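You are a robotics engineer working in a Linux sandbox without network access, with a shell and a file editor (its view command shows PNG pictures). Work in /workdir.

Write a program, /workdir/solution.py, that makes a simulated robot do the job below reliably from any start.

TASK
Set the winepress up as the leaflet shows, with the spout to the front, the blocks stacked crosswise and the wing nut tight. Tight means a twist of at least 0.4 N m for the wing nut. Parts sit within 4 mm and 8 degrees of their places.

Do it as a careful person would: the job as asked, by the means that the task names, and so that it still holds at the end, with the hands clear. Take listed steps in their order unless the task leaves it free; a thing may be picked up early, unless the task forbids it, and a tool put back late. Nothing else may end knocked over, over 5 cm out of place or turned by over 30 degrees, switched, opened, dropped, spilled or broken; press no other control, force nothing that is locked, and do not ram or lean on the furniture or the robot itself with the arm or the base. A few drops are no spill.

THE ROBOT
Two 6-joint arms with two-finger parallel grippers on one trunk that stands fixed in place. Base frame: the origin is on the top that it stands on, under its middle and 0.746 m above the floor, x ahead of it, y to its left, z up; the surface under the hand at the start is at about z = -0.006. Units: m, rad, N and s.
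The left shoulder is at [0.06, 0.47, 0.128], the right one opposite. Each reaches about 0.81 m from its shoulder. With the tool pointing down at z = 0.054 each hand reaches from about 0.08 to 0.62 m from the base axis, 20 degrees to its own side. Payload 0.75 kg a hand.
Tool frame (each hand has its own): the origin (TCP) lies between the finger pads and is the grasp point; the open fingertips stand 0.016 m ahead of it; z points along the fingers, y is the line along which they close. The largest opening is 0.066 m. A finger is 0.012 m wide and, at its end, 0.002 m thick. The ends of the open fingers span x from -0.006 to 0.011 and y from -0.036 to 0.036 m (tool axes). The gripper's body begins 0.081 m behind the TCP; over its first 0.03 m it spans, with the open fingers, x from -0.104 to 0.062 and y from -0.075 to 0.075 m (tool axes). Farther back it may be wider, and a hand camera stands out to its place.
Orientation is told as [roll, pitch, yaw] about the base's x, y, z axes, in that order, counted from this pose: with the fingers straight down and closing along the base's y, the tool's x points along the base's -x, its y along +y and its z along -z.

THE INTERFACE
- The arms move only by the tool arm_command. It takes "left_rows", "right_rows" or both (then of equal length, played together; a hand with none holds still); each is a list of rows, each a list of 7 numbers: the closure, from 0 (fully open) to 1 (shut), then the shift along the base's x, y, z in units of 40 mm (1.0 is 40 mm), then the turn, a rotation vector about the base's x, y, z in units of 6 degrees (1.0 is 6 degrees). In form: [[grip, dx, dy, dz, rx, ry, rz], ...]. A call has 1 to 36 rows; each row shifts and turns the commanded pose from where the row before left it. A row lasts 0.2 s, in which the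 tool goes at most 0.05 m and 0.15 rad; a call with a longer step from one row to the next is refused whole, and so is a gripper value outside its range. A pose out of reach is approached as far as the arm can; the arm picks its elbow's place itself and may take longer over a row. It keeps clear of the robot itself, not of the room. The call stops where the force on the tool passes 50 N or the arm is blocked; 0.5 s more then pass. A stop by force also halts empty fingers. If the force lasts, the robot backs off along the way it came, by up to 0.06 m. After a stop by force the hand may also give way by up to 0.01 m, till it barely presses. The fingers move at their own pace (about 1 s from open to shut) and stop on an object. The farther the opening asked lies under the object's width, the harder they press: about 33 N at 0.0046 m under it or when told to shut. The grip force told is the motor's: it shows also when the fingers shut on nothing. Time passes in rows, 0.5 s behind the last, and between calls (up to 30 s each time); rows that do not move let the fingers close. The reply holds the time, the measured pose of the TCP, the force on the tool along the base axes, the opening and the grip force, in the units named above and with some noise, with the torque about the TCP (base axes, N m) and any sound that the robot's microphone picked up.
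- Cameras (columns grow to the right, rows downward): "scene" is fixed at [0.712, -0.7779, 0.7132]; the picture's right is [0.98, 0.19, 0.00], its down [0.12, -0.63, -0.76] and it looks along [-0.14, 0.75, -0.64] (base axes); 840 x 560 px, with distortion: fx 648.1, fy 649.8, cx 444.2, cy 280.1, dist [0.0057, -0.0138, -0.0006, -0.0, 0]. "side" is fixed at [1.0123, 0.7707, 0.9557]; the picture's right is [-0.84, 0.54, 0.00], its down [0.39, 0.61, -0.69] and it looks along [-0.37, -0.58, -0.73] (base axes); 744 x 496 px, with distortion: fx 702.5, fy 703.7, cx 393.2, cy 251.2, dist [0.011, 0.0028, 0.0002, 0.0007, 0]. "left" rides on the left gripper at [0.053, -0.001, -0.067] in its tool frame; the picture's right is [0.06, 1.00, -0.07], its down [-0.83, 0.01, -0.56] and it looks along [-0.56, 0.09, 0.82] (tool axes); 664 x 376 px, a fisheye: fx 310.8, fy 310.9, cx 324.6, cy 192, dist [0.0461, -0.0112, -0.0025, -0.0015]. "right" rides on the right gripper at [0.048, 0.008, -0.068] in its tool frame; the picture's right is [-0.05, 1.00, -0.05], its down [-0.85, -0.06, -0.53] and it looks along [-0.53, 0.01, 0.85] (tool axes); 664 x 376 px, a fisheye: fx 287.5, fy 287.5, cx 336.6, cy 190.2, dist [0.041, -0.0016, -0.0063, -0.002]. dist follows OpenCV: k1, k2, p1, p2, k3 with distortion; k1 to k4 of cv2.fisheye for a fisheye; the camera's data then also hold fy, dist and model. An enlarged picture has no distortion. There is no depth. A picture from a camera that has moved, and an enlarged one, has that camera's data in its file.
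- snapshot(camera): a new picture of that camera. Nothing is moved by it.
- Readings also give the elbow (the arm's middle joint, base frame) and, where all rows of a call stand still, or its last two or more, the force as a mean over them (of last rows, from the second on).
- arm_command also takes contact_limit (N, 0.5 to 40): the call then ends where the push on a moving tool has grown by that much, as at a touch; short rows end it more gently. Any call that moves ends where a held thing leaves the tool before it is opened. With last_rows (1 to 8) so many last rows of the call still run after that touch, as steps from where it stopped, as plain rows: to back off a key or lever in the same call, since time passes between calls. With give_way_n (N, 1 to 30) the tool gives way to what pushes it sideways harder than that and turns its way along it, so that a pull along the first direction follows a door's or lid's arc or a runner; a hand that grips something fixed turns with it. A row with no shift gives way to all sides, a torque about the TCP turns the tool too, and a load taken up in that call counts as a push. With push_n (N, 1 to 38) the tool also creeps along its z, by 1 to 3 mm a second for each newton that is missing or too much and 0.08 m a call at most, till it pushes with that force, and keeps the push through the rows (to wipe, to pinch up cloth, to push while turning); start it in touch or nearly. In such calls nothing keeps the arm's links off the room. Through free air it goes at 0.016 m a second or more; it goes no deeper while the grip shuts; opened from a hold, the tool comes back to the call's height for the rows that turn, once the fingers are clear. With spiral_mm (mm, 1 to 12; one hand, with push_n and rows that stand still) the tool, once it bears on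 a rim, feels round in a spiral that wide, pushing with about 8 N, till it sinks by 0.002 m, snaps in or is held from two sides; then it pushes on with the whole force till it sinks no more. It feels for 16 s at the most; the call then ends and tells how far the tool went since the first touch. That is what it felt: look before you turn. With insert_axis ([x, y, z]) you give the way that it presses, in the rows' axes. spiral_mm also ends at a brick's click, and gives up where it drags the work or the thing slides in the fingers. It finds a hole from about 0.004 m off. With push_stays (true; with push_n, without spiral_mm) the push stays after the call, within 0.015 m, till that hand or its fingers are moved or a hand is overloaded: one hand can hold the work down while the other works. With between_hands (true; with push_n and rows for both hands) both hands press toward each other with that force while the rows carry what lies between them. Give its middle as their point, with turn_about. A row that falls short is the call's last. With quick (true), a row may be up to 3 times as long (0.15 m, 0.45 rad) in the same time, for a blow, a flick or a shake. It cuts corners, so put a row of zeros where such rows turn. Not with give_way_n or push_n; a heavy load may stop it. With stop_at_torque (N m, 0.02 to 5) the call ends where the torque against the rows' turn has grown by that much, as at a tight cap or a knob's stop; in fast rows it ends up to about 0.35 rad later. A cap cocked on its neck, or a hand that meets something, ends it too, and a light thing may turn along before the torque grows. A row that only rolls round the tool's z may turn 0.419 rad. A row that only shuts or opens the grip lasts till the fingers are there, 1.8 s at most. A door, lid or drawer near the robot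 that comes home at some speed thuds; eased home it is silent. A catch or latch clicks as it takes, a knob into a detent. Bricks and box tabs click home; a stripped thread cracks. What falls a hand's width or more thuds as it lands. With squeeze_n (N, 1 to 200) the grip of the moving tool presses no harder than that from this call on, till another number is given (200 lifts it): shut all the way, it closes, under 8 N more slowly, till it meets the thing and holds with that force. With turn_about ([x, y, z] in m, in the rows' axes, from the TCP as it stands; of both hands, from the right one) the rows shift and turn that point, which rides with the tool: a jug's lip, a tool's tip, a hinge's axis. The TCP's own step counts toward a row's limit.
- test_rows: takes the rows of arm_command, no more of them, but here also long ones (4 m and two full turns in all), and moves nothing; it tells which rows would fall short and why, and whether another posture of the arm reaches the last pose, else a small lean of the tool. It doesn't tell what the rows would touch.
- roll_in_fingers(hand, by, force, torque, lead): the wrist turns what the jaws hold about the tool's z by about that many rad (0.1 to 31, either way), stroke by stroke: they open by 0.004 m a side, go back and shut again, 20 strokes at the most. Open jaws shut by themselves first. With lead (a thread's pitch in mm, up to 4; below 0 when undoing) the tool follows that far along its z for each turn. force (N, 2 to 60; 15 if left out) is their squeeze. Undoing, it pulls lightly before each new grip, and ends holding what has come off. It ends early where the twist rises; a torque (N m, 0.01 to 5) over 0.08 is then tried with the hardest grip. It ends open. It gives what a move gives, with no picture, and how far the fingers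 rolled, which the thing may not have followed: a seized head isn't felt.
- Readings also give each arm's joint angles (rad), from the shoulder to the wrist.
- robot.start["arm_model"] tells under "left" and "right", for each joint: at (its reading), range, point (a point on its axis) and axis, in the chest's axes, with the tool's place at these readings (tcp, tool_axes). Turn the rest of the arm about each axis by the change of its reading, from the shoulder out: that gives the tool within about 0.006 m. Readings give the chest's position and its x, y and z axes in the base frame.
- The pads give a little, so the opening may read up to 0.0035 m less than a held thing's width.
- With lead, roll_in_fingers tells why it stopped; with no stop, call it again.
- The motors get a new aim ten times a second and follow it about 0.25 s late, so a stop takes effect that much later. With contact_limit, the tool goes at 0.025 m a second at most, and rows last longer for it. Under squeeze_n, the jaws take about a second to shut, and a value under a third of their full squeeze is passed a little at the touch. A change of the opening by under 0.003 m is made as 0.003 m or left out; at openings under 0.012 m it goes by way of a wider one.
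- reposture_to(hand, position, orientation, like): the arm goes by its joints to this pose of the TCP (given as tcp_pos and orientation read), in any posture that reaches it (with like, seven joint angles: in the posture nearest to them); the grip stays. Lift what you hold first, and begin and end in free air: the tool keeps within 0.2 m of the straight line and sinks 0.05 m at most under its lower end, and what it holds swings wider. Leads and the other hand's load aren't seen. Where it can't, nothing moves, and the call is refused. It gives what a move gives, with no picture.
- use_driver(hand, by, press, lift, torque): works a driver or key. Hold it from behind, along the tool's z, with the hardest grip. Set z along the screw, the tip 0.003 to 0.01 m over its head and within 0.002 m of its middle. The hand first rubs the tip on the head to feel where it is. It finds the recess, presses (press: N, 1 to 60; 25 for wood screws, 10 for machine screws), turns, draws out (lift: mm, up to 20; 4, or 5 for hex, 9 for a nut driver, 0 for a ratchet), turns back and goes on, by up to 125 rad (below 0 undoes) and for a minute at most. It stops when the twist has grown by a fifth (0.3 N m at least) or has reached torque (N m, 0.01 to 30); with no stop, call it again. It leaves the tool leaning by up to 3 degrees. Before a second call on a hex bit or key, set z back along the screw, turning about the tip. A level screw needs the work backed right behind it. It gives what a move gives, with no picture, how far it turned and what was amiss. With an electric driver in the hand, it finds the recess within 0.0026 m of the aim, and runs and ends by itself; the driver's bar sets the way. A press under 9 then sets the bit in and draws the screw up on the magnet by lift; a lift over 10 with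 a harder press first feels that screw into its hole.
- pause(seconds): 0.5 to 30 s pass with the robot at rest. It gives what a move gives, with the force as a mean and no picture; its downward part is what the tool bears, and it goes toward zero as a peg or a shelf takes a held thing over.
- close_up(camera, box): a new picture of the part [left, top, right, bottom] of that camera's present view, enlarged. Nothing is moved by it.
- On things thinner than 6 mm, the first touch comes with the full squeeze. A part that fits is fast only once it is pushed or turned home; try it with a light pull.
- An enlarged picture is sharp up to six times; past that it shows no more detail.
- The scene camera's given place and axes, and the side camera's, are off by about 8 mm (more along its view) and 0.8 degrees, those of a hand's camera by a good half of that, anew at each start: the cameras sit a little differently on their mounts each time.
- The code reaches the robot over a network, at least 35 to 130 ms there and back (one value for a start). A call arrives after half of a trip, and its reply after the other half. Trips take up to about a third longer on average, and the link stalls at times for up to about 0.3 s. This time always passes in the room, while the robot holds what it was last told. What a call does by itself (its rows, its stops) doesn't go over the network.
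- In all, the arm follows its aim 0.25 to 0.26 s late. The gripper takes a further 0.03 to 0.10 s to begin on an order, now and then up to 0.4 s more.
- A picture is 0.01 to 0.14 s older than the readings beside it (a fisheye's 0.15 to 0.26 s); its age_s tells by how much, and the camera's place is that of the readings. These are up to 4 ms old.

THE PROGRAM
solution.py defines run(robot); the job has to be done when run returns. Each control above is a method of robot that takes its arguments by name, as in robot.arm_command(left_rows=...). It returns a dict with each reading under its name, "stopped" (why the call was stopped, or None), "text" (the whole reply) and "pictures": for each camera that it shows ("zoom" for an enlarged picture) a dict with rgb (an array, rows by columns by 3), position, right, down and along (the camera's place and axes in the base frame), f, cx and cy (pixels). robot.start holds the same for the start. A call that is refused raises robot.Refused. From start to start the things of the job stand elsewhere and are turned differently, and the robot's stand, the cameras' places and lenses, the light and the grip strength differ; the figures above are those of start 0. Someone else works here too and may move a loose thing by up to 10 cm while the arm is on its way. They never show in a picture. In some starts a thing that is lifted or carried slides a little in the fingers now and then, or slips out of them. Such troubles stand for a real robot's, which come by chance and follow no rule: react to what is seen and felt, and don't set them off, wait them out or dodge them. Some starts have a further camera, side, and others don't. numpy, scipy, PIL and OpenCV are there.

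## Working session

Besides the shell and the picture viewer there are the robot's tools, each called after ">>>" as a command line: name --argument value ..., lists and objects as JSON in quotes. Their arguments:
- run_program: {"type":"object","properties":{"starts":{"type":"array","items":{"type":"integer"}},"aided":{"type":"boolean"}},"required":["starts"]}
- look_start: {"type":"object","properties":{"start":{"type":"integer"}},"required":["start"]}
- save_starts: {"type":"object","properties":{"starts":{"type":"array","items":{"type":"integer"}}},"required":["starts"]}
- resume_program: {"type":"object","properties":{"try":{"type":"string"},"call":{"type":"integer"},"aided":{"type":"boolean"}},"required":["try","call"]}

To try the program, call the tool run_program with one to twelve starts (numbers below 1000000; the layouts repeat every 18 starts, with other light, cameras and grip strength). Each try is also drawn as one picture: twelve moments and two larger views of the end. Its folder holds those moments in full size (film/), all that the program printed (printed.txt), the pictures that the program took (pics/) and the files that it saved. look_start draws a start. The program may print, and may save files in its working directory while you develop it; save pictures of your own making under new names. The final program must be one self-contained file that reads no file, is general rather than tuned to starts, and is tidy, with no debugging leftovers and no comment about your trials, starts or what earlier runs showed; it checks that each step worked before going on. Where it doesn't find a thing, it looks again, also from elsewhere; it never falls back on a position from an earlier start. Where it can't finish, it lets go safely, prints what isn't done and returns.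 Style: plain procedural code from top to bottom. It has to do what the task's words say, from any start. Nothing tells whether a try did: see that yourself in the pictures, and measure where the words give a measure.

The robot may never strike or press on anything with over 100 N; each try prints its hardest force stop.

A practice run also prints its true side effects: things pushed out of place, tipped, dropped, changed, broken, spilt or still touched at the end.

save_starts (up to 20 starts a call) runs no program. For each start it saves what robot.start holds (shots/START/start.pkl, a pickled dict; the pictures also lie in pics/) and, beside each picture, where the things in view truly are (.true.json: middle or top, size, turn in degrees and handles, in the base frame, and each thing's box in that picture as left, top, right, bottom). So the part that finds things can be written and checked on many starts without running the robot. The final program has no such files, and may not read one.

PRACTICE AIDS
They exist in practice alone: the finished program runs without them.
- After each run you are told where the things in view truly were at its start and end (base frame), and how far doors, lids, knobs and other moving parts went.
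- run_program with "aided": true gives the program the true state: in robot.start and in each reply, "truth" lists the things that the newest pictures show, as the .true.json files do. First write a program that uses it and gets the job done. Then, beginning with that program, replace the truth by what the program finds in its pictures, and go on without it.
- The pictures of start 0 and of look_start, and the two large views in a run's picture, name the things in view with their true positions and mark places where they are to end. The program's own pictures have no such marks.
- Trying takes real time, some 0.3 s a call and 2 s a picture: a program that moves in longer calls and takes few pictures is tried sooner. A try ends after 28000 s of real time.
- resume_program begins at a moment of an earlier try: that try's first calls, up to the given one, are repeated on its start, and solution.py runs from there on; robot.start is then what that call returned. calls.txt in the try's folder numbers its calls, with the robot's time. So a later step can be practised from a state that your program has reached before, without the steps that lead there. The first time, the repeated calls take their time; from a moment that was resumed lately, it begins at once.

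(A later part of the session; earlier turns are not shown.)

View /workdir/tmp/a.png

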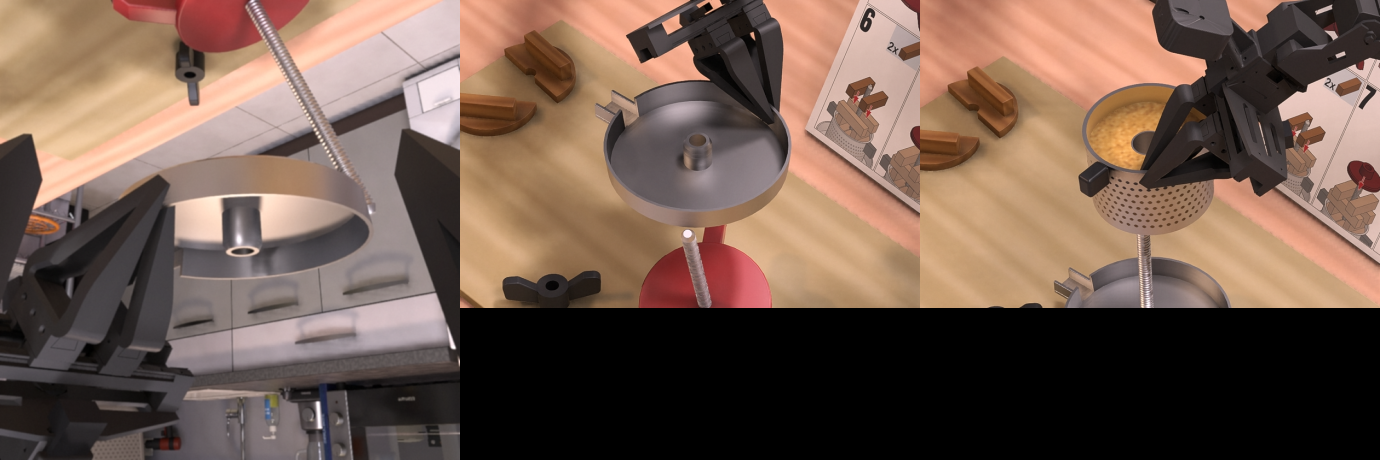

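```bash
cd /workdir && cat > dev/ed.py <<'E'
import re,glob
def _find(pred):
    hits=[p for p in sorted(glob.glob('/workdir/src/*.py')) if pred(open(p).read())]
    assert len(hits)==1,hits
    return hits[0],open(hits[0]).read()
def sub(a,b):
    try: p,s=_find(lambda s:a in s)
    except AssertionError as e: raise SystemExit(f'NOT UNIQUE {e}: {a}')
    assert s.count(a)==1,a
    open(p,'w').write(s.replace(a,b))
def redef(name,new):
    pat=re.compile(r'^def %s\(.*?\n\n\n|^def %s\(.*\Z'%(name,name),re.S|re.M)
    p,s=_find(lambda s:pat.search(s)); open(p,'w').write(pat.sub(lambda m:new.strip('\n')+'\n\n\n' if new else '',s,1))
E
cat > tmp/e.py <<'E'
exec(open('/workdir/dev/ed.py').read())
redef('friction','''
def torque_bounds(hand, joints):
    """The motor torques at which the joints begin to turn backward and forward."""
    pose, lifting = links(hand, joints)[2], -jacobian(hand, joints).T @ weight(hand)
    reach = norm((apply(pose, -HAND_LENGTH * Z) - SHOULDER[hand])[:2])
    middle = np.array([0, 0.34 - 2.4 * reach, -0.2, 0, 0, 0]) + lifting
    width = np.array([0.4, 0.45 + 4.9 * reach, 1.7, 0.1, 0.35, 0.05]) + 0.2 * np.abs(lifting)
    return middle - width, middle + width
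''')
redef('motor_torques','''
def motor_torques(hand):
    """What the motors spend now. The robot tells the part that goes into friction as a force at the wrist."""
    force = np.array(state["reply"].get(f"{hand}_mean force", reading(hand, "ft_force")))
    torque = reading(hand, "torque") - np.cross(HAND_LENGTH * read_pose(hand)[:3, 2], force - weight(hand)[:3])
    return -jacobian(hand, read_joints(hand)).T @ np.r_[force, torque]
''')
sub('''        backward, forward = friction(hand, joints)
''','''        backward, forward = torque_bounds(hand, joints)
''')
sub('''np.where(joints > last, np.maximum(forward, torque), np.minimum(backward, torque)), lead)''','''np.where(joints > last, forward, backward), np.clip(lead, backward, forward))''')
sub('LOWEST = np.array([-2.5, -1.2, 0.42,','LOWEST = np.array([-2.5, -1.2, 0.8,')
sub('[0.1, 0.03, 0.12, 0.15, 0.12, 0.15]','[0.1, 0.03, 0.13, 0.15, 0.12, 0.15]')
sub('[0.3, 0.15, 0.45, 0.8, 0.25, 0.5]','[0.3, 0.15, 0.25, 0.8, 0.25, 0.5]')
sub('reach=0.58','reach=0.555')
redef('crowding','''
def room(hand, joints, opening, tree, horizon, load=np.zeros((0, 3))):
    """For each posture, how far the points of the fingertips and the load, and the arm's balls, are from other things."""
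    centres, radii = body(hand, joints, opening)
    tips = TIP_POINTS + Y * opening / 2
    balls = np.zeros(centres.shape[:2])
    for group in (radii < 0.02, radii >= 0.02):
        balls[:, group] = clearance(centres[:, group], tree, 1.45 * radii[group].max() + horizon) - radii[group]
    return clearance(apply(tool(hand, joints), np.concatenate([tips, tips * [1, -1, 1], load])), tree, horizon), balls, radii


def crowding(hand, joints, opening, tree):
    """For each posture a cost that is 0 with room to spare and passes 1 about where the arm touches something."""
    tips, balls, radii = room(hand, joints, opening, tree, 0.004)
    return 0.5 * (np.maximum(1 - tips / 0.004, 0) ** 2).sum(1) + 2 * (np.maximum(1 - balls / (0.45 * radii), 0) ** 2).sum(1)


def least_room(hand, joints, opening, tree):
    name = held(hand)
    load = apply(state["belief"][name], skin(name)[:400]) if name else np.zeros((0, 3))
    return np.hstack(room(hand, joints, opening, tree, BERTH, load)[:2]).min(1, initial=BERTH)
''')
sub('''TIP_POINTS = ''','''BERTH = 0.03
TIP_POINTS = ''')
redef('travel','''
def travel(hand, pose):
    """Goes to a pose by the shortest of some raised ways that keeps the arm and its load clear."""
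    here, start, end = tool(hand), read_joints(hand), joints_for(hand, pose)
    if not np.isfinite(strain(end, spare=0)):
        raise Trouble(f"out of the {hand} arm's reach")
    heights = (0, 0.04, 0.1, 0.16, 0.22, 0.28)
    ups = [start] + [joints_for(hand, lifted(hand, here, height)) for height in heights[1:]]
    downs = [joints_for(hand, lifted(hand, pose, height)) for height in heights]
    ways = [np.array([start, up, down, end]) for up in ups for down in downs]
    ways = [way for way in ways if np.isfinite(way).all() and np.isfinite(strain(way[(way != start).any(1)], spare=0)).all()]
    lengths = [norm(np.diff(links(hand, way)[2][:, :3, 3], axis=0)).sum() for way in ways]
    tree, best = obstacles(held(hand)), (np.inf, None)
    for length, way in sorted(zip(lengths, ways), key=lambda pair: pair[0]):
        if length > best[0]:
            break
        path = np.vstack([start, route(hand, way, 0.012)])
        free = least_room(hand, path, reading(hand, "finger_gap"), tree)
        gone = 0.004 * np.arange(len(path))
        wanted = np.minimum(BERTH, np.minimum(free[0] + gone, free[-1] + gone[::-1]))
        cost = length + (np.maximum(wanted - free, 0) ** 3).sum() / 0.02 ** 3
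        if cost < best[0] and (free > np.minimum(wanted - 0.008, 0.004)).all() and arms_apart(hand, path[3::3], read_joints(other(hand))) > 0.025:
            best = (cost, way)
    if best[1] is None:
        raise Trouble(f"no free way for the {hand} arm")
    drive(hand, route(hand, best[1], 0.018 if held(hand) else 0.028))
''')
sub("- its_radii)","- its_radii, initial=1.0)")
sub("crowding(hand, joints_for(hand, start)[None], FULL_OPENING, obstacles(), 2.0)[0] < 0.3","least_room(hand, joints_for(hand, start)[None], FULL_OPENING, obstacles())[0] > 0.012")
sub("0.35 * (a & model","0.6 * (a & model"); sub("GOOD_MATCH = 0.5","GOOD_MATCH = 0.33")
sub('''    if what == "plate":
        return [(0, 0, 18, a, 0) for a in around]''','''    if what in ("plate", "stand"):
        return [(0, 0, 18 if what == "plate" else 50, a, 0) for a in around]''')
sub('"stand": 0.0166','"stand": 0.0116')
sub('''    return np.stack([np.max([strain(joints_for(hand, way)) for way''','''    return np.stack([np.max([strain(joints_for(hand, way), spare) for way''')
sub("def strains(poses, rise):","def strains(poses, rise, spare=1.0):")
sub("strains(tools[first:last], rise)","strains(tools[first:last], rise, 1 + 1.5 * MASS[kind(name)])")
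redef('pick','''
def grasp(name, hand, grip):
    """Looks at a thing from nearby and shuts the fingers on it."""
    start = backed_off(place(name) @ grip)
    roomy = least_room(hand, joints_for(hand, start)[None], FULL_OPENING, obstacles())[0] > 0.012
    open_to(hand, FULL_OPENING if roomy else opening_for(name))
    travel(hand, start)
    loosen([name], 0.001 * SLID)
    if not (sees(name, hand) or sees(name, hand, "scene")):
        raise Trouble(f"the {kind(name)} is not where it was")
    open_to(hand, opening_for(name))
    settle(hand, raised(place(name) @ grip, 0.016) @ frame(-0.01 * Z), 0.002, 0.004)
    settle(hand, place(name) @ grip, 0.0015)
    open_to(hand, 0)
    if not holds(hand, name):
        raise Trouble(f"the fingers did not close on the {kind(name)}")


def pick(name, hand, grip):
    """Takes a part with this grip and lifts it."""
    grasp(name, hand, grip)
    hand_over(name, hand)
    loosen([name], [0.0015] * 3 + [0.03, 0.03, 0.08], apply(tool(hand), PAD))
    glide(hand, raised(tool(hand), 0.025), 0.006)
    check_hold(hand)
''')
redef('let_go','''
def release(hand, name):
    """Takes the strain off the arm, opens the fingers just enough and draws them away."""
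    drive(hand, [read_joints(hand)])
    open_to(hand, opening_for(name))
    glide(hand, backed_off(tool(hand)))


def let_go(hand):
    name = held(hand)
    hand_over(name, None)
    release(hand, name)
    loosen([name], [0.0015] * 3 + [0.04] * 3)
''')
sub("travel(hand, holding(hand, on_stand(goal @ beside, hover + 0.01)))","travel(hand, lifted(hand, holding(hand, on_stand(goal @ beside, hover)), 0.018))")
sub('''        fill(step)
''','''        fill(step)
    screw_down()
    tighten()
''')
sub('''    survey()
''','''    survey()
    draw_stand_near()
''')
E
python3 tmp/e.py; cat > src/h_nut.py <<'E'
# ---------------------------------------------------------------- the stand and the nut

FINGERTIP = np.array([0.0034, 0, 0.016])


def easiest_grip(name, motions):
    """The hand and grip that follow the longest run of these motions of a thing, and the length of that run."""
    level, costs = grips(name)
    tools, tree, found = place(name) @ level, obstacles(name), []
    for hand in HANDS:
        along = strain(joints_for(hand, motions[:, None] @ tools))
        runs = np.isfinite(along).cumprod(0).sum(0) * np.isfinite(strain(joints_for(hand, backed_off(tools))))
        usable = np.flatnonzero(runs > 1)
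        if len(usable):
            total = costs[usable] + along[0, usable] + grip_crowding(name, place(name), hand, tools[usable], 0, tree) + 8 * (1 - runs[usable] / len(motions)) ** 2
            found.append((total.min(), hand, level[usable[total.argmin()]], runs[usable[total.argmin()]]))
    if not found:
        raise Trouble(f"the {name} is out of reach")
    return min(found)[1:]


def draw_stand_near():
    """Slides the stand a little way over the board, to where the arms reach over its spindle."""
    shifts = np.array([(x, y, 0) for x in np.linspace(-0.09, 0.09, 19) for y in np.linspace(-0.09, 0.09, 19) if np.hypot(x, y) < 0.091])
    poses, tree = frame(shifts) @ place("stand"), obstacles("stand")
    far = np.sort([norm((poses[:, :3, 3] - SHOULDER[hand])[:, :2]) for hand in HANDS], 0)
    cost = 2 * np.maximum(far[0] - 0.6, 0) + np.maximum(far[1] - 0.635, 0) + 0.3 * norm(shifts) + 0.015 * (norm(shifts) > 0.001)
    outline = np.vstack([skin("stand")[:300], swept((0.085, 0.05), np.arange(0, 6.3, 0.15))])
    free = np.min([tree.query(apply(frame(shifts * part) @ place("stand"), outline), distance_upper_bound=0.05)[0].min(1) for part in (0.5, 1)], 0)
    feet = apply(poses, swept((0.095, 0), np.array([90, 210, 330]) * DEG))
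    cost += 3 * np.maximum(0.035 - free, 0) + ~over_board(feet, 0.012).all(1)
    shift = shifts[cost.argmin()]
    if norm(shift) > 0.001:
        hand, grip, _ = easiest_grip("stand", frame(np.linspace(0, 1, 4)[:, None] * shift))
        stand_by(other(hand), [raised(place("stand") @ grip, height) for height in (0, 0.1)])
        grasp("stand", hand, grip)
        before = tool(hand)
        glide(hand, frame(shift) @ before, 0.005)
        state["belief"]["stand"] = nudged(place("stand"), difference(tool(hand), before) * [1, 1, 0, 0, 0, 1])
        release(hand, "stand")
        loosen(["stand"], 0.004 * SLID)
        if not sees("stand", hand, other(hand), "scene"):
            raise Trouble("the stand is not where it was drawn to")


def cranking(turn_of_tool, angles, height=0.0):
    """Tool poses that put the shut fingertips on the circle of the nut's wings, at these azimuths."""
    return frame(place("nut")[:3, 3] + swept((0.036 * scale(), 0.0245 * scale() + height), np.array(angles))) @ turn_of_tool @ frame(-FINGERTIP)


def nut_gap():
    return (inverse(place("plate")) @ place("nut"))[2, 3] - 0.023 * scale()


def follow_nut(turned, *cameras):
    """Finds the nut's wings after it was turned clockwise by about so much. Gives how far it did turn."""
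    before = heading(place("nut"))
    state["belief"]["nut"] = nudged(place("nut"), np.array([0, 0, -0.002 * turned / (2 * np.pi), 0, 0, -turned]))
    loosen(["nut"], [0.0002, 0.0002, 0.0003, 0.005, 0.005, 0.25])
    loosen(state["stack"], [0.0007, 0.0007, 0, 0.004, 0.004, 0.01])
    if max(look(camera, middle_of("nut"), 0.09).get("nut", 0) for camera in cameras) < GOOD_MATCH:
        raise Trouble("the nut does not show on the spindle")
    return turned + wrapped(before - turned - heading(place("nut")))


def screw_down():
    """Spins the nut down to the plate by leading a wing round with the fingertips."""
    centre, circle = place("nut")[:3, 3], np.arange(0, 6.3, 0.5)
    choices = [(hand, pointing(bearing(hand, centre), tilt * DEG)) for hand in HANDS for tilt in (25, 33, 41, 48, 55)]
    hand, turn_of_tool = min(choices, key=lambda c: strain(joints_for(c[0], cranking(c[1], circle))).max() + 2 * c[1][2, 2])
    stand_by(other(hand), cranking(turn_of_tool, circle))
    open_to(hand, 0)
    angle = heading(place("nut")) + 80 * DEG
    travel(hand, cranking(turn_of_tool, [angle], 0.03)[0])
    settle(hand, cranking(turn_of_tool, [angle])[0], 0.002)
    for _ in range(60):
        behind = (angle - heading(place("nut"))) % np.pi
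        stroke = np.clip((nut_gap() - 0.001) / 0.002 * np.pi, 15 * DEG, 2 * np.pi)
        sweep = stroke + max(behind - 25 * DEG, 0)
        angles = np.linspace(angle, angle - sweep, int(sweep / (10 * DEG)) + 2)[1:]
        drive(hand, joints_for(hand, cranking(turn_of_tool, angles)))
        angle = angles[-1]
        turned = follow_nut(sweep - behind + 17 * DEG, other(hand), "scene")
        if turned < 0.3 * stroke or place("stand")[2, 2] < np.cos(0.6 * DEG):
            break
    drive(hand, joints_for(hand, cranking(turn_of_tool, angle + np.array([10, 20, 30, 40]) * DEG)))
    glide(hand, backed_off(tool(hand)))
    loosen(state["stack"], [0.001, 0.001, 0.001, 0.02, 0.02, 0.02])
    sees("nut", hand, other(hand), "scene")


def twist_on(hand, onward):
    """The clockwise torque that the hand gives beyond the joints' friction, while they turn this way."""
    backward, forward = torque_bounds(hand, read_joints(hand))
    return (motor_torques(hand) - np.where(onward > 0, forward, backward)) @ onward


def tighten():
    """Twists the nut by its hub until the whole press begins to turn along."""
    for _ in range(4):
        pivot = frame(place("nut")[:3, 3])
        motions = pivot @ about(Z, -6 * DEG * np.arange(12)) @ inverse(pivot)
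        hand, grip, run = easiest_grip("nut", motions)
        stand_by(other(hand), motions[:run] @ place("nut") @ grip)
        grasp("nut", hand, grip)
        path, before = joints_for(hand, motions[:run] @ tool(hand)), heading(place("stand"))
        for last, joints in zip(path, path[1:]):
            drive(hand, np.linspace(last, joints, 3)[1:])
            twist_on(hand, (joints - last) / (6 * DEG))
            follow_nut(3 * DEG, "scene")
            loosen(state["stack"][:-1], [0, 0, 0, 0, 0, 0.04])
            look(other(hand))
            if wrapped(before - heading(place("stand"))) > 5 * DEG:
                break
        release(hand, "nut")
        sees("nut", hand, other(hand), "scene")
        if wrapped(before - heading(place("stand"))) > 4 * DEG:
            return


E
cat >> dev/hooks.py <<'E'
def tyaw(n): return [(t['centre'][2],t['yaw'],t['tilt']) for t in TRUTH[0] or [] if t['name']==n]
wrap('follow_nut',lambda r,t,*c:log(' nut turned %.0f of %.0f gap %.2f yaw %.0f standtilt %.2f'%(r/DEG,t/DEG,nut_gap()*1e3,heading(place('nut'))/DEG,np.arccos(min(1,place('stand')[2,2]))/DEG),tyaw('wing nut'),tyaw('winepress stand')))
wrap('twist_on',lambda r,h,o:log(' twist %.2f'%r,np.round(motor_torques(h),2).tolist(),np.round(o,2).tolist(),reading(h,'torque').tolist(),reading(h,'finger_gap')))
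for _n in ('screw_down','tighten'): wrap(_n,before=lambda *a,_n=_n:(log('STEP',_n),dump('step_'+_n,call=CALLS[0])))
E
python3 build.py dev/tools.py dev/cheat.py dev/hooks.py && python3 -m pyflakes solution.py 2>&1 | head
```

```text
python3.13: No module named pyflakes
```

>>> run_program --starts '[18,3,5]' --aided true

```text
start 18: the program ran to its end; ended at 252 s after 174 calls; force stops 0; side effects: cider half0 is still touched; picture: runs/012_start18/film.png
truly, at the start (base frame, m): winepress stand middle [0.538, -0.009, 0.104], turned 5.0 degrees; juice pan middle [0.444, -0.222, 0.018], turned 35.0 degrees; pulp basket middle [0.449, 0.2, 0.04], turned -92.0 degrees; half moon board middle [0.401, -0.367, 0.019], turned 171.0 degrees; half moon board middle [0.49, -0.36, 0.019], turned 34.0 degrees; press block middle [0.582, 0.139, 0.014], turned 179.0 degrees; press block middle [0.57, 0.207, 0.014], turned -11.0 degrees; press block middle [0.596, 0.249, 0.014], turned -4.0 degrees; press block middle [0.591, 0.343, 0.014], turned 160.0 degrees; pressure plate middle [0.563, 0.424, 0.012], turned 142.0 degrees; wing nut middle [0.608, -0.147, 0.021], turned -43.0 degrees; yellow t-shirt middle [0.456, 0.736, 0.026], its own corners (two of the hem, then the upper outer ends) [[0.535, 0.738, -0.005], [0.462, 0.732, -0.005], [0.41, 0.836, -0.005], [0.508, 0.657, -0.005]], the middle of its top edge [0.373, 0.761, -0.001], 21% lying open; winepress leaflet middle [0.221, 0.088, 0.126], turned 84.0 degrees; winepress work board middle [0.508, -0.005, -0.001], turned 88.0 degrees
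truly, at the end (base frame, m): winepress stand middle [0.467, -0.015, 0.104], turned -2.0 degrees; juice pan middle [0.465, -0.046, 0.05], turned -2.0 degrees; pulp basket middle [0.465, -0.034, 0.075], turned 178.0 degrees; half moon board middle [0.401, -0.367, 0.043], turned 171.0 degrees; half moon board middle [0.442, -0.033, 0.107], turned 178.0 degrees; press block middle [0.582, 0.139, 0.014], turned 179.0 degrees; press block middle [0.57, 0.207, 0.014], turned -11.0 degrees; press block middle [0.596, 0.249, 0.014], turned -4.0 degrees; press block middle [0.591, 0.343, 0.014], turned 160.0 degrees; pressure plate middle [0.563, 0.424, 0.012], turned 142.0 degrees; wing nut middle [0.608, -0.147, 0.021], turned -43.0 degrees; winepress leaflet middle [0.221, 0.088, 0.126], turned 84.0 degrees; winepress work board middle [0.508, -0.005, -0.001], turned 88.0 degrees
FAILED Trouble('no free way for the right arm')

start 3: the program ran to its end; ended at 238 s after 168 calls; force stops 0; side effects: cider basket is still touched; picture: runs/012_start3/film.png
truly, at the start (base frame, m): winepress stand middle [0.456, -0.024, 0.11], turned -3.0 degrees; juice pan middle [0.397, -0.271, 0.017], turned 124.0 degrees; pulp basket middle [0.433, 0.183, 0.04], turned -66.0 degrees; half moon board middle [0.317, -0.407, 0.017], turned -37.0 degrees; half moon board middle [0.555, -0.423, 0.017], turned -141.0 degrees; press block middle [0.544, 0.118, 0.013], turned 0.0 degrees; press block middle [0.554, 0.16, 0.013], turned 1.0 degrees; press block middle [0.545, 0.2, 0.013], turned -2.0 degrees; press block middle [0.549, 0.31, 0.013], turned -138.0 degrees; pressure plate middle [0.375, 0.388, 0.008], turned -144.0 degrees; wing nut middle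 [0.562, -0.216, 0.019], turned -34.0 degrees; winepress leaflet middle [0.171, -0.053, 0.123], turned 87.0 degrees; winepress work board middle [0.463, -0.048, -0.003], turned 88.0 degrees
truly, at the end (base frame, m): winepress stand middle [0.456, -0.024, 0.11], turned -3.0 degrees; juice pan middle [0.456, -0.056, 0.05], turned -3.0 degrees; pulp basket middle [0.456, -0.043, 0.258], turned -3.0 degrees; half moon board middle [0.317, -0.407, 0.017], turned -37.0 degrees; half moon board middle [0.555, -0.423, 0.017], turned -141.0 degrees; press block middle [0.544, 0.118, 0.013], turned 0.0 degrees; press block middle [0.554, 0.16, 0.013], turned 1.0 degrees; press block middle [0.545, 0.2, 0.013], turned -2.0 degrees; press block middle [0.549, 0.31, 0.013], turned -138.0 degrees; pressure plate middle [0.375, 0.388, 0.008], turned -144.0 degrees; wing nut middle [0.562, -0.216, 0.019], turned -34.0 degrees; winepress work board middle [0.463, -0.048, -0.003], turned 88.0 degrees; winepress leaflet middle [0.171, -0.053, 0.123], turned 87.0 degrees
FAILED Trouble('the basket does not go down to its place')

start 5: the program ran to its end; ended at 294 s after 209 calls; force stops 0; side effects: cider half1 is still touched; picture: runs/012_start5/film.png
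truly, at the start (base frame, m): winepress stand middle [0.437, 0.007, 0.112], turned 92.0 degrees; juice pan middle [0.443, -0.211, 0.022], turned -34.0 degrees; pulp basket middle [0.375, 0.232, 0.045], turned 124.0 degrees; half moon board middle [0.405, -0.383, 0.023], turned -157.0 degrees; half moon board middle [0.617, -0.29, 0.023], turned -171.0 degrees; press block middle [0.532, 0.137, 0.018], turned -169.0 degrees; press block middle [0.523, 0.215, 0.018], turned 1.0 degrees; press block middle [0.54, 0.28, 0.018], turned 169.0 degrees; press block middle [0.517, 0.335, 0.018], turned -22.0 degrees; pressure plate middle [0.374, 0.376, 0.02], turned 38.0 degrees; wing nut middle [0.619, -0.133, 0.025], turned -81.0 degrees; winepress leaflet middle [0.195, -0.057, 0.13], turned 91.0 degrees; winepress work board middle [0.486, 0.003, 0.003], turned 96.0 degrees
truly, at the end (base frame, m): winepress stand middle [0.438, -0.002, 0.112], turned 92.0 degrees; juice pan middle [0.47, -0.002, 0.055], turned 90.0 degrees; pulp basket middle [0.457, -0.004, 0.082], turned 94.0 degrees; half moon board middle [0.457, -0.025, 0.115], turned -89.0 degrees; half moon board middle [0.621, -0.29, 0.052], turned -171.0 degrees; press block middle [0.532, 0.137, 0.018], turned -169.0 degrees; press block middle [0.523, 0.215, 0.018], turned 1.0 degrees; press block middle [0.54, 0.28, 0.018], turned 169.0 degrees; press block middle [0.517, 0.335, 0.018], turned -22.0 degrees; pressure plate middle [0.374, 0.376, 0.02], turned 38.0 degrees; wing nut middle [0.619, -0.133, 0.025], turned -81.0 degrees; winepress work board middle [0.486, 0.003, 0.003], turned 96.0 degrees; winepress leaflet middle [0.195, -0.057, 0.13], turned 91.0 degrees
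FAILED Trouble('no free way for the right arm')
```

```bash
cd /workdir && cat > lg <<'E'
#!/bin/bash
# lg RUN FROM TO [grep]
awk -v a=$2 -v b=$3 '/^c[0-9]/{n=substr($1,2)+0} n>=a&&n<=b' /workdir/runs/$1/log.txt | sed -E 's/ t[0-9]+ +/ /; s/f[-+](left|righ):[0-9]+ ?//g; s/ +/ /g; s/\[ /[/g; s/\. /.0 /g; s/block/b/g; s/moon/m/g' | grep -E "${4:-.}" | cut -c1-200
E
chmod +x lg; ./lg 012_start3 52 112; for r in 18 5; do ./lg 012_start$r 0 999 'SITS|PICK|False|SOUND'; done
```

```text
c52 look right pan:56 basket:53 nut:66 | pan true [0.6 -3.1 34.0 ] y1 t0 err [-0.8 2.7 5.0 ] y-1 t0
c53 look left stand:44 nut:64 pan:58 | pan true [0.6 -3.1 34.0 ] y1 t0 err [-0.7 2.4 5.4] y-1 t0
c54 glide right [0.8 -0.1 2.7 0.3 -0.4 -0.2]
c54 let_go
c57 glide right [2.7 0.9 0.2 0.4 -0.2 0.1]
c58 look right stand:33 pan:57 basket:64 b1:65 b2:60 b3:68 b4:73 nut:68 | pan true [1.4 -1.0 33.0 ] y1 t0 err [-0.7 0.8 5.4] y-1 t0
c59 look left stand:45 pan:56 nut:67 | pan true [1.4 -1.0 33.0 ] y1 t0 err [-0.7 1.2 5.6] y-1 t0
c60 look scene stand:66 pan:55 basket:53 b1:78 b2:75 b3:72 | pan true [1.4 -1.0 33.0 ] y1 t0 err [-0.5 1.1 5.2] y-1 t0
c60 SITS True pan [1.1 0.0 1.6 0.1 -0.1 0.4] | pan true [1.4 -1.0 33.0 ] y1 t0 err [-0.5 1.1 5.2] y-1 t0
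c60 STEP basket
c62 travel right [1.6 0.3 1.2 0.1 -0.0 -0.1]
c63 look right stand:50 pan:43 basket:52 m2:63 b1:72 b2:62 b3:64 b4:52 plate:49 nut:62 | pan true [1.4 -1.0 33.0 ] y1 t0 err [-0.5 1.0 5.1] y-1 t0
c63 PICK basket left at [434.0 183.3 3.5] grip [-13.3 -49.5 67.0 ] tilt 15 wall 171
c64 travel left [-2.1 2.8 -0.9 -0.2 0.9 -0.1]
c65 look left stand:54 pan:44 basket:69 m1:46 m2:43 b1:74 b2:73 b3:73 b4:68 nut:40 | basket true [-33.8 223.5 -0.2] y-63 t0 err [1.0 1.2 2.7] y0 t0
c67 glide left [1.2 2.2 1.6 0.0 0.3 0.3]
c68 glide left [-0.2 0.4 0.2 0.1 -0.1 -0.1]
c69 glide left [-1.1 -0.0 -0.4 0.2 -0.1 0.0 ]
c70 shut left 0.0027
c71 glide left [1.5 -0.8 5.2 -0.8 -1.1 -0.1]
c72 look left basket:59 pan:47 m2:34 b3:66 | basket true [-31.6 219.6 30.8] y-66 t1 err [1.0 1.2 3.0 ] y-0 t2
c72 put_down
c73 travel left [0.1 -1.1 3.6 0.7 -0.4 -0.4]
c74 look left basket:60 stand:47 pan:59 m2:50 b4:68 | basket true [-104.4 156.7 22.8] y3 t1 err [0.6 1.8 3.9] y-1 t1
c75 look scene stand:66 pan:86 b1:75 b2:75 b3:76 plate:74 basket:63 | basket true [-104.4 156.7 22.8] y3 t1 err [0.4 1.3 3.5] y-1 t1
c76 glide left [-1.1 -0.9 0.6 0.3 0.0 -0.1]
c77 glide left [-1.7 -1.5 2.4 -0.3 -0.1 -0.0 ]
c77 let_go
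c80 glide left [0.3 -1.7 1.7 -0.4 -0.1 0.0 ]
c81 look left stand:47 pan:43 basket:63 m1:54 m2:53 b2:51 b3:71 b4:73 plate:45 | basket true [-106.3 155.6 -0.2] y3 t0 err [0.6 1.8 2.4] y-0 t0
c82 look scene stand:65 pan:87 basket:62 b1:77 b2:74 b3:75 plate:76 | basket true [-106.3 155.6 -0.2] y3 t0 err [-0.1 1.7 2.7] y0 t0
c84 travel left [0.8 -1.7 5.4 -0.8 0.9 -0.2]
c85 look left stand:49 pan:54 basket:66 m1:46 m2:44 b1:76 b2:72 b3:69 b4:71 nut:41 | basket true [-106.3 155.6 -0.2] y3 t0 err [-0.0 1.5 2.8] y0 t0
c85 PICK basket right at [357.0 119.4 3.5] grip [25.7 -44.4 67.0 ] tilt 45 wall 225
c86 travel right [-2.8 -3.1 -9.4 -1.3 0.4 -0.2]
c87 look right stand:57 pan:57 basket:64 b1:72 b2:54 b3:55 b4:39 plate:61 | basket true [-106.3 155.6 -0.2] y3 t0 err [-0.2 1.2 3.0 ] y-0 t0
c89 glide right [-0.5 0.8 -3.3 -0.3 0.2 -0.0 ]
c90 glide right [-0.7 0.4 -1.2 -0.2 0.2 -0.1]
c91 shut right 0.0039
c92 glide right [1.8 2.2 10.3 0.7 -0.3 -0.0 ]
c93 look right basket:68 stand:46 pan:57 b1:74 b2:68 | basket true [-106.5 157.6 36.8] y6 t1 err [1.2 3.0 2.0 ] y-3 t1
c93 put_on
c94 travel right [0.1 2.5 7.3 0.9 -0.3 0.2]
c95 look right basket:69 | basket true [-0.1 -0.1 242.8] y2 t1 err [0.5 3.6 3.0 ] y-3 t1
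c96 look left stand:42 m2:70 basket:60 | basket true [-0.1 -0.1 242.8] y2 t1 err [-2.3 2.9 4.7] y0 t1
c97 look scene stand:78 pan:92 b1:79 b2:78 b3:78 plate:77 basket:65 | basket true [-0.1 -0.1 242.8] y2 t1 err [-1.0 1.6 4.3] y0 t1
c97 line_up
c98 glide right [-0.7 -1.1 5.9 0.6 -0.4 -0.1]
c99 glide right [-0.3 -0.5 0.5 0.1 -0.0 -0.1]
c100 look right basket:66 | basket true [0.0 -2.1 216.8] y-0 t1 err [0.1 1.9 3.8] y-0 t0
c101 look left stand:55 m2:62 basket:53 | basket true [0.0 -2.1 216.8] y-0 t1 err [-0.8 1.7 4.1] y0 t0
c102 look scene stand:69 pan:89 b1:81 b2:78 b3:79 plate:74 basket:69 | basket true [0.0 -2.1 216.8] y-0 t1 err [-0.4 1.2 3.9] y0 t0
c103 glide right [-1.6 -2.1 5.7 0.5 -0.3 0.2]
c104 sinks True 165.2
c105 look right basket:67 | basket true [1.0 -2.0 203.8] y-0 t1 err [-0.4 2.2 3.9] y-1 t0
c106 look left stand:67 m2:65 nut:62 basket:53 | basket true [1.0 -2.0 203.8] y-0 t1 err [-1.1 2.0 3.8] y-0 t1
c107 glide right [-2.3 0.1 0.7 0.5 0.1 -0.3]
c107 sinks True 124.7
c108 look right basket:66 | basket true [-2.0 -1.2 161.8] y-0 t1 err [0.1 1.8 3.7] y-1 t0
c109 look left stand:64 pan:40 m2:67 nut:62 basket:56 | basket true [-2.0 -1.2 161.8] y-0 t1 err [-0.3 1.7 3.6] y-0 t1
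c110 glide right [-0.8 -0.0 5.3 0.6 -0.2 -0.2]
c111 sinks True 84.1
c112 look right basket:62 nut:72 | basket true [-0.0 -1.1 123.8] y-0 t0 err [-0.1 1.4 3.3] y-0 t0
c36 PICK pan right at [437.3 -212.5 5.2] grip [-69.2 0.0 12.8] tilt 37 wall 78
c79 SITS True pan [0.7 0.4 1.7 -0.0 -0.1 0.1] | pan true [1.0 -1.2 32.5] y-0 t0 err [-0.4 1.7 3.1] y0 t0
c82 PICK basket left at [449.3 200.0 5.2] grip [-23.8 -41.3 62.2] tilt 52 wall 186
c129 SITS True basket [1.7 -0.2 1.0 -0.2 -0.1 0.0 ] | basket true [1.6 -1.3 35.9] y180 t0 err [-0.0 1.2 2.0 ] y0 t0
c132 PICK m 2 right at [472.9 -372.1 5.0 ] grip [22.1 10.1 19.8] tilt 52 wall 319
c164 SITS True m 2 [-1.4 -0.6 1.9 0.1 -1.8 -0.3] | m 2 true [-1.6 -2.2 88.6] y180 t0 err [-0.1 1.6 1.3] y-0 t2
c164 PICK m 1 right at [424.2 -370.5 5.0 ] grip [22.1 -10.1 19.8] tilt 45 wall 433
c32 PICK pan right at [450.8 -201.6 9.1] grip [-0.0 72.6 13.5] tilt 45 wall 70
c79 SITS True pan [1.7 -0.1 1.8 0.1 -0.0 -1.1] | pan true [0.1 -2.0 33.4] y-1 t0 err [-0.3 0.3 4.0 ] y-0 t0
c82 PICK basket left at [374.6 232.8 9.1] grip [43.2 -25.0 65.2] tilt 52 wall 215
c132 SITS True basket [2.0 0.1 1.6 0.1 -0.1 1.4] | basket true [0.3 -2.6 37.8] y1 t0 err [-0.3 0.6 2.4] y0 t0
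c135 PICK m 1 right at [425.5 -374.2 8.4] grip [23.1 -10.6 20.7] tilt 45 wall 346
c165 SITS False m 1 [1.6 -3.5 1.9 1.2 0.0 -0.9] | m 1 true [-3.9 -2.0 92.5] y179 t0 err [0.0 0.5 1.8] y0 t1
c165 PICK m 1 right at [457.4 -5.3 101.3] grip [23.1 -10.6 20.7] tilt 45 wall 447
c196 SITS True m 1 [1.0 0.3 1.9 1.0 -0.0 -0.4] | m 1 true [0.1 -1.1 92.5] y179 t0 err [-0.1 -0.0 1.8] y1 t1
c198 PICK m 2 right at [639.8 -287.7 8.6] grip [23.1 10.6 20.7] tilt 53 wall 518
```

```bash
cd /workdir && ./lg 012_start3 0 51 look | cut -c1-150; python3 - <<'E'
import json,glob
for n in (0,3,5,1):
    T={}
    for f in glob.glob(f'shots/{n}/pics/*.true.json'):
        for t in json.load(open(f))['things']: T[t['name']]=t['size']
    print(n,{k.split()[-1]:[round(x*1e3) for x in v] for k,v in T.items() if 'size' and k.split()[0]!='x'}) if 1 else 0
E
python3 dev/show.py cols=2 w=800 012_start3 59 60 012_start18 19 012_start5 19
```

```text
c9 look scene stand:67 pan:54 basket:63 m1:65 m2:63 b1:81 b2:75 b3:62 b4:76 plate:63 nut:63 | stand true [0.0 0.0 0.] y-0 t0 err [-0.0 0.0 -0.] y0 t0
c10 look left stand:64 pan:38 basket:66 b1:54 b2:46 b3:51 b4:73 plate:60 nut:31 | stand true [0.0 0.0 0.] y-0 t0 err [0.0 -0.0 -0.] y0 t0
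c11 look right stand:70 pan:49 m1:73 m2:73 b1:77 b2:60 | stand true [0.0 0.0 0.] y-0 t0 err [0.0 -0.0 -0.] y0 t0
c12 look scene stand:44 pan:45 m1:70 m2:61 nut:73 | stand true [0.0 0.0 0.] y-0 t0 err [0.0 -0.0 -0.] y0 t0
c13 look scene stand:58 pan:48 basket:70 b1:82 b2:84 b3:78 b4:77 nut:78 | stand true [0.0 0.0 0.] y-0 t0 err [0.0 -0.0 0.] y0 t0
c14 look scene stand:69 basket:71 b1:82 b2:83 b3:79 b4:78 plate:70 | stand true [0.0 0.0 0.] y-0 t0 err [-0.0 0.0 0.] y0 t0
c16 look left stand:47 pan:62 basket:66 m1:38 m2:45 b1:66 b2:49 b3:66 nut:49 | stand true [0.0 0.0 0.] y-0 t0 err [0.0 0.0 0.] y0 t0
c18 look right stand:59 pan:38 basket:46 m1:49 | pan true [-56.4 -239.6 0.0 ] y127 t0 err [-2.3 2.9 1.5] y-0 t0
c25 look right pan:58 stand:70 | pan true [-51.3 -238.5 29.0 ] y128 t1 err [-1.9 3.7 4.8] y-1 t1
c28 look right pan:60 | pan true [4.7 -1.9 230.0 ] y-0 t3 err [-2.9 2.5 4.5] y-0 t3
c29 look left stand:81 m2:66 nut:64 pan:51 | pan true [4.7 -1.9 230.0 ] y-0 t3 err [-2.9 3.2 4.6] y-0 t3
c30 look scene stand:67 basket:70 b1:79 b2:79 b3:73 plate:76 pan:54 | pan true [4.7 -1.9 230.0 ] y-0 t3 err [-1.7 2.2 4.2] y-1 t3
c36 look right pan:59 | pan true [0.6 -3.1 213.0 ] y1 t0 err [-0.8 2.7 4.1] y-1 t0
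c37 look left stand:76 m2:65 nut:67 pan:51 | pan true [0.6 -3.1 213.0 ] y1 t0 err [-1.4 2.4 4.9] y-1 t0
c38 look scene stand:65 basket:66 b1:80 b2:79 b3:73 plate:73 pan:58 | pan true [0.6 -3.1 213.0 ] y1 t0 err [-0.8 2.2 4.7] y-1 t0
c40 look right pan:58 stand:60 nut:61 | pan true [0.6 -3.1 200.0 ] y1 t0 err [-1.9 2.5 4.4] y-1 t0
c41 look left stand:79 m2:63 nut:66 pan:47 | pan true [0.6 -3.1 200.0 ] y1 t0 err [-1.9 2.6 4.3] y-1 t1
c43 look right pan:57 stand:55 nut:75 | pan true [0.8 -3.1 158.0 ] y-0 t1 err [-2.0 2.5 5.4] y-1 t0
c44 look left stand:61 m2:66 pan:60 | pan true [0.8 -3.1 158.0 ] y-0 t1 err [-1.9 2.8 5.4] y-1 t0
c46 look right pan:60 nut:73 | pan true [0.6 -3.1 118.0 ] y1 t0 err [-1.8 2.7 5.1] y-1 t0
c47 look left stand:38 m2:64 pan:58 | pan true [0.6 -3.1 118.0 ] y1 t0 err [-1.9 2.7 5.3] y-1 t0
c49 look right pan:61 nut:70 | pan true [1.5 -2.0 76.0 ] y1 t0 err [-1.1 2.2 5.6] y-1 t0
c50 look left stand:38 m2:12 pan:54 | pan true [1.5 -2.0 76.0 ] y1 t0 err [-1.4 2.1 5.9] y-1 t0
012_start3 59 left stand:0.45 pan:0.56 nut:0.67 finger-right:0.70 finger+right:0.69
012_start3 60 scene stand:0.66 pan:0.55 basket:0.53 block1:0.78 block2:0.75 block3:0.72 finger-right:0.77 finger+right:0.75Traceback (most recent call last):
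  File "<stdin>", line 5, in <module>
KeyError: 'size'
Traceback (most recent call last):
  File "/workdir/dev/show.py", line 9, in <module>
    v=restore(r,int(a)); k=max(1,w/v['rgb'].shape[1])
  File "<string>", line 14, in restore
FileNotFoundError: [Errno 2] No such file or directory: '/workdir/runs/012_start18/p0019.pkl'
```

View /workdir/tmp/a.png

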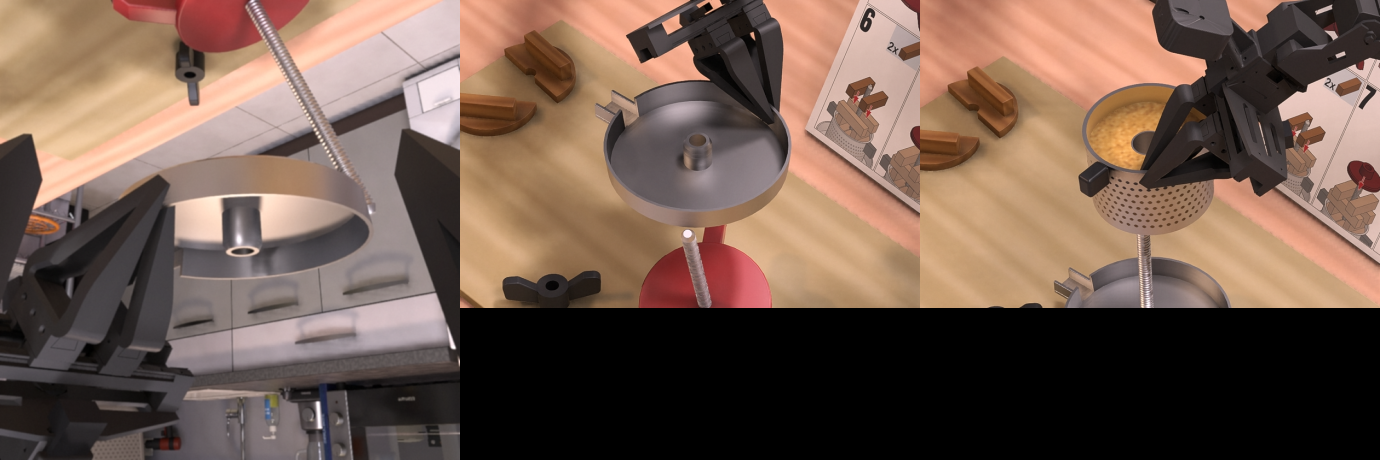

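```bash
cd /workdir && cat > dev/calib.py <<'E'
exec(open('/workdir/dev/off.py').read())
import re
SRC={'stand':"shape(lathe([(0,d0),(R,d0),(R,d1),(r,d1),(r,c0),(rt,top),(0,top)]),*[fin([(50,a),(b,c),(d,c),(d,e),(f,g),(56,h)],w,k) for k in (90,210,330)])",
'pan':"shape(lathe([(71.8,3),(71.8,0),(a,0),(b,h),(c,h)],gap=.127),lathe([(r,0),(72.8,0),(72.8,3),(t,3),(t,t0),(u,t1),(r,t1)]),box(-w,-v,-L,-76,0,k),box(v,w,-L,-76,0,k),box(-v,v,-L,-74,0,3))",
'basket':"shape(lathe([(r,0),(a,0),(b,h),(c,h),(c,p),(r,p)]),box(53,L,-w,w,z0,z1),box(-L,-53,-w,w,z0,z1))",
'moon':"shape(prism(np.r_[swept((R,0),np.linspace(-1,1,25)*np.arccos(g/R)),swept((r,0),np.linspace(1,-1,7)*np.arccos(g/r))][:,:2],0,t),box(x0,x1,-L,L,t,h))",
'block':"shape(box(-L,L,-w,w,0,h))",
'plate':"shape(lathe([(r,0),(R,0),(R,a),(b,c),(u,c),(u,h),(r,h)]))",
'nut':"shape(lathe([(r,0),(R,0),(R,h),(r,h)]),*[fin([(14,a),(b,c),(L,d),(L,e),(f,H),(g,H),(14,i)],w,k) for k in (0,180)])"}
P={'stand':dict(R=58.3,d0=28.5,d1=37,r=5.8,c0=210,rt=3.3,top=214.5,a=19.2,b=82.6,c=4.5,d=95.5,e=5.8,f=88.4,g=19.5,h=34.6,w=16.6),
'pan':dict(a=74.4,b=78,c=75.4,h=22,r=7,t=11.8,t0=24,u=9.6,t1=28,w=11.6,v=9.6,L=104,k=14.4),
'basket':dict(r=13.1,a=53.5,b=53.5,c=50,h=74.6,p=56.3,L=75.3,w=6.2,z0=54,z1=72.7),
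'moon':dict(R=48,r=8,g=.8,t=9.8,x0=16.7,x1=31.3,L=33,h=30),'block':dict(L=44,w=10,h=19.8),'plate':dict(r=7.1,R=40,a=5,b=38,c=7.1,u=14.1,h=23),
'nut':dict(r=6.3,R=15,h=22.2,a=4.1,b=42.5,c=12,L=45,d=16.4,e=30,f=42,H=34,g=30.4,i=21,w=9.2)}
for k,m in TRUE.values():
    if k in P: P[k].update(ox=m[0],oy=m[1],oz=m[2])
if os.path.exists('tmp/P.pkl'): P=pickle.load(open('tmp/P.pkl','rb'))
for k in P:
    for n in P[k]: P[k][n]+=.00037
runs=sys.argv[1:]; keys=[(k,n) for k in P for n in P[k]]; N=len(keys)+len(runs); D={}
for k in P:
    SHAPES[k]=eval(SRC[k],{**globals(),**P[k]})
    D[k]=np.stack([(eval(SRC[k],{**globals(),**P[k],n:P[k][n]+1e-5})['points']-SHAPES[k]['points'])/1e-5 for n in P[k]],2)
H=np.zeros((N,N)); g=np.zeros(N); stat={k:[] for k in P}
for ri,run in enumerate(runs):
  s=true_poses(pickle.load(open(f'runs/{run}/start.pkl','rb'))['truth'])[1]
  for f in sorted(glob.glob(f'runs/{run}/p0*.pkl')):
    v=restore(run,os.path.basename(f)[:-4]); cam=place(eye(v['camera'])); back=inverse(cam); items=[]
    for name in known(THINGS[2:]):
        k=kind(name); off=np.array([P[k]['o'+a] for a in 'xyz'])*s/1e3; W=place(name)
        T=[t for t in state['truth'] if TRUE.get(t['name'],[0])[0]==k and norm(apply(W,off)-t['centre'])<.012]
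        if not T: continue
        pts,al,w,_=visible_edges(v,[name])
        if w.sum()<40: continue
        idx=cKDTree(SHAPES[k]['points']*scale()).query(apply(inverse(back@W),pts))[1]; L=SHAPES[k]['points'][idx]*s; tot=np.zeros(6)
        slack=np.hypot(.5,.0002*v['f']/norm(pts))
        for sp in (4,3,2,2,1.5):
            pw=apply(W,L); pc=apply(back,pw); px,nr=edge_pixels(v,pc,al); o,tr=nearest_edges(v,px,nr,np.hypot(sp,2*slack)); tr=tr*unclaimed(px,nr,o)
            A=((project(v,pc[:,None]+1e-5*np.eye(3))-px[:,None])*nr[:,None]).sum(2)/1e-5@back[:3,:3]; J=np.c_[A,np.cross(pw-W[:3,3],A)]; wt=w*tr/slack**2*20/max(w.sum(),60)
            if sp==1.5: break
            pr=np.diag(1/np.array([.003]*3+[.03]*3)**2); d=np.linalg.solve(J.T*wt@J+pr,J.T*wt@o-pr@tot); tot+=d; W=nudged(W,d)
        m=tr@w/w.sum()
        if m<.4: continue
        stat[k].append(m); items.append((name,k,W,off,T[0],pw,A,J,wt,o,idx,L))
    if not items: continue
    n=6+6*len(items); rows=[]; rhs=[]
    for i,(name,k,W,off,t,pw,A,J,wt,o,idx,L) in enumerate(items):
        ks=n+np.array([keys.index((k,a)) for a in P[k]]); R=np.zeros((len(o),n+N)); R[:,:6]=-np.c_[A,np.cross(pw-cam[:3,3],A)]; R[:,6+6*i:12+6*i]=J
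        R[:,ks]=np.einsum('ni,nij->nj',A@W[:3,:3]*s,D[k][idx]); R[:,n+len(keys)+ri]=(A@W[:3,:3]*L).sum(1)*.001
        rows.append(R*np.sqrt(wt)[:,None]); rhs.append(o*np.sqrt(wt))
        R=np.zeros((6,n+N)); R[:,6+6*i:12+6*i]=np.eye(6); R[:3,9+6*i:12+6*i]=-np.cross(np.eye(3),W[:3,:3]@off); R[:3,ks[-3:]]=W[:3,:3]*s/1e3; R[:3,n+len(keys)+ri]=W[:3,:3]@off*.001
        sg=np.array([.0004]*3+[.001 if t['tilt']==0 and not carrier(name) else .1]*2+[.006 if t['tilt']<3 else .1]); r=np.r_[t['centre']-apply(W,off),np.cross(W[:3,2],Z)[:2],0 if k=='plate' else wrapped(t['yaw']*DEG-heading(W),np.pi)]
        rows.append(R/sg[:,None]); rhs.append(r/sg)
    R=np.vstack(rows); r=np.concatenate(rhs); h=R.T@R; b=R.T@r; S=np.linalg.solve(h[:n,:n],np.c_[h[:n,n:],b[:n]])
    H+=h[n:,n:]-h[n:,:n]@S[:,:-1]; g+=b[n:]-h[n:,:n]@S[:,-1]
H+=np.eye(N)/.7**2
for k,top in dict(stand='top',pan='t1',basket='h',moon='h',block='h',plate='h',nut='H').items():
    r=np.zeros(N); r[keys.index((k,top))]=.5; r[keys.index((k,'oz'))]=-1; wq=1/.3**2; H+=wq*np.outer(r,r); g+=wq*r*(P[k]['oz']-P[k][top]/2)
i=keys.index(('stand','oz')); H[i,i]+=1e4; g[i]+=1e4*(107.25-P['stand']['oz'])
d=np.linalg.solve(H,g); sd=np.sqrt(np.diag(np.linalg.inv(H)))
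for (k,n),x in zip(keys,d): P[k][n]+=x
for k in P: print(k,len(stat[k]),'%.3f'%np.mean(stat[k]),*[f"{n}={P[k][n]:.1f}"+(f"({d[keys.index((k,n))]:+.1f})" if abs(d[keys.index((k,n))])>.15 else '')+'?'*int(sd[keys.index((k,n))]>.3) for n in P[k]])
print('scale permille',d[len(keys):]); pickle.dump(P,open('tmp/P.pkl','wb'))
E
rm -f tmp/P.pkl; time python3 dev/calib.py 012_start3 012_start5 012_start18; python3 dev/calib.py 012_start3 012_start5 012_start18 >/dev/null;  python3 dev/calib.py 012_start3 012_start5 012_start18; ls runs/012_start18/p00[12]*.png runs/012_start5/p00[12]*.png | xargs -n1 basename | tr '\n' ' '
```

```text
p0010.png p0011.png p0012.png p0013.png p0014.png p0016.png p0018.png p0010.png p0011.png p0012.png p0013.png p0014.png p0016.png p0018.png p0027.png p0028.png p0029.png Traceback (most recent call last):
  File "/workdir/dev/calib.py", line 23, in <module>
    D[k]=np.stack([(eval(SRC[k],{**globals(),**P[k],n:P[k][n]+1e-5})['points']-SHAPES[k]['points'])/1e-5 for n in P[k]],2)
                    ~~~~~~~~~~~~~~~~~~~~~~~~~~~~~~~~~~~~~~~~~~~~~~~~~~~~~~~~~~^~~~~~~~~~~~~~~~~~~~
ValueError: operands could not be broadcast together with shapes (5428,3) (5380,3) 

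real	0m0.541s
user	0m0.694s
sys	0m0.035s
Traceback (most recent call last):
  File "/workdir/dev/calib.py", line 23, in <module>
    D[k]=np.stack([(eval(SRC[k],{**globals(),**P[k],n:P[k][n]+1e-5})['points']-SHAPES[k]['points'])/1e-5 for n in P[k]],2)
                    ~~~~~~~~~~~~~~~~~~~~~~~~~~~~~~~~~~~~~~~~~~~~~~~~~~~~~~~~~~^~~~~~~~~~~~~~~~~~~~
ValueError: operands could not be broadcast together with shapes (5428,3) (5380,3) 
Traceback (most recent call last):
  File "/workdir/dev/calib.py", line 23, in <module>
    D[k]=np.stack([(eval(SRC[k],{**globals(),**P[k],n:P[k][n]+1e-5})['points']-SHAPES[k]['points'])/1e-5 for n in P[k]],2)
                    ~~~~~~~~~~~~~~~~~~~~~~~~~~~~~~~~~~~~~~~~~~~~~~~~~~~~~~~~~~^~~~~~~~~~~~~~~~~~~~
ValueError: operands could not be broadcast together with shapes (5428,3) (5380,3) 
```

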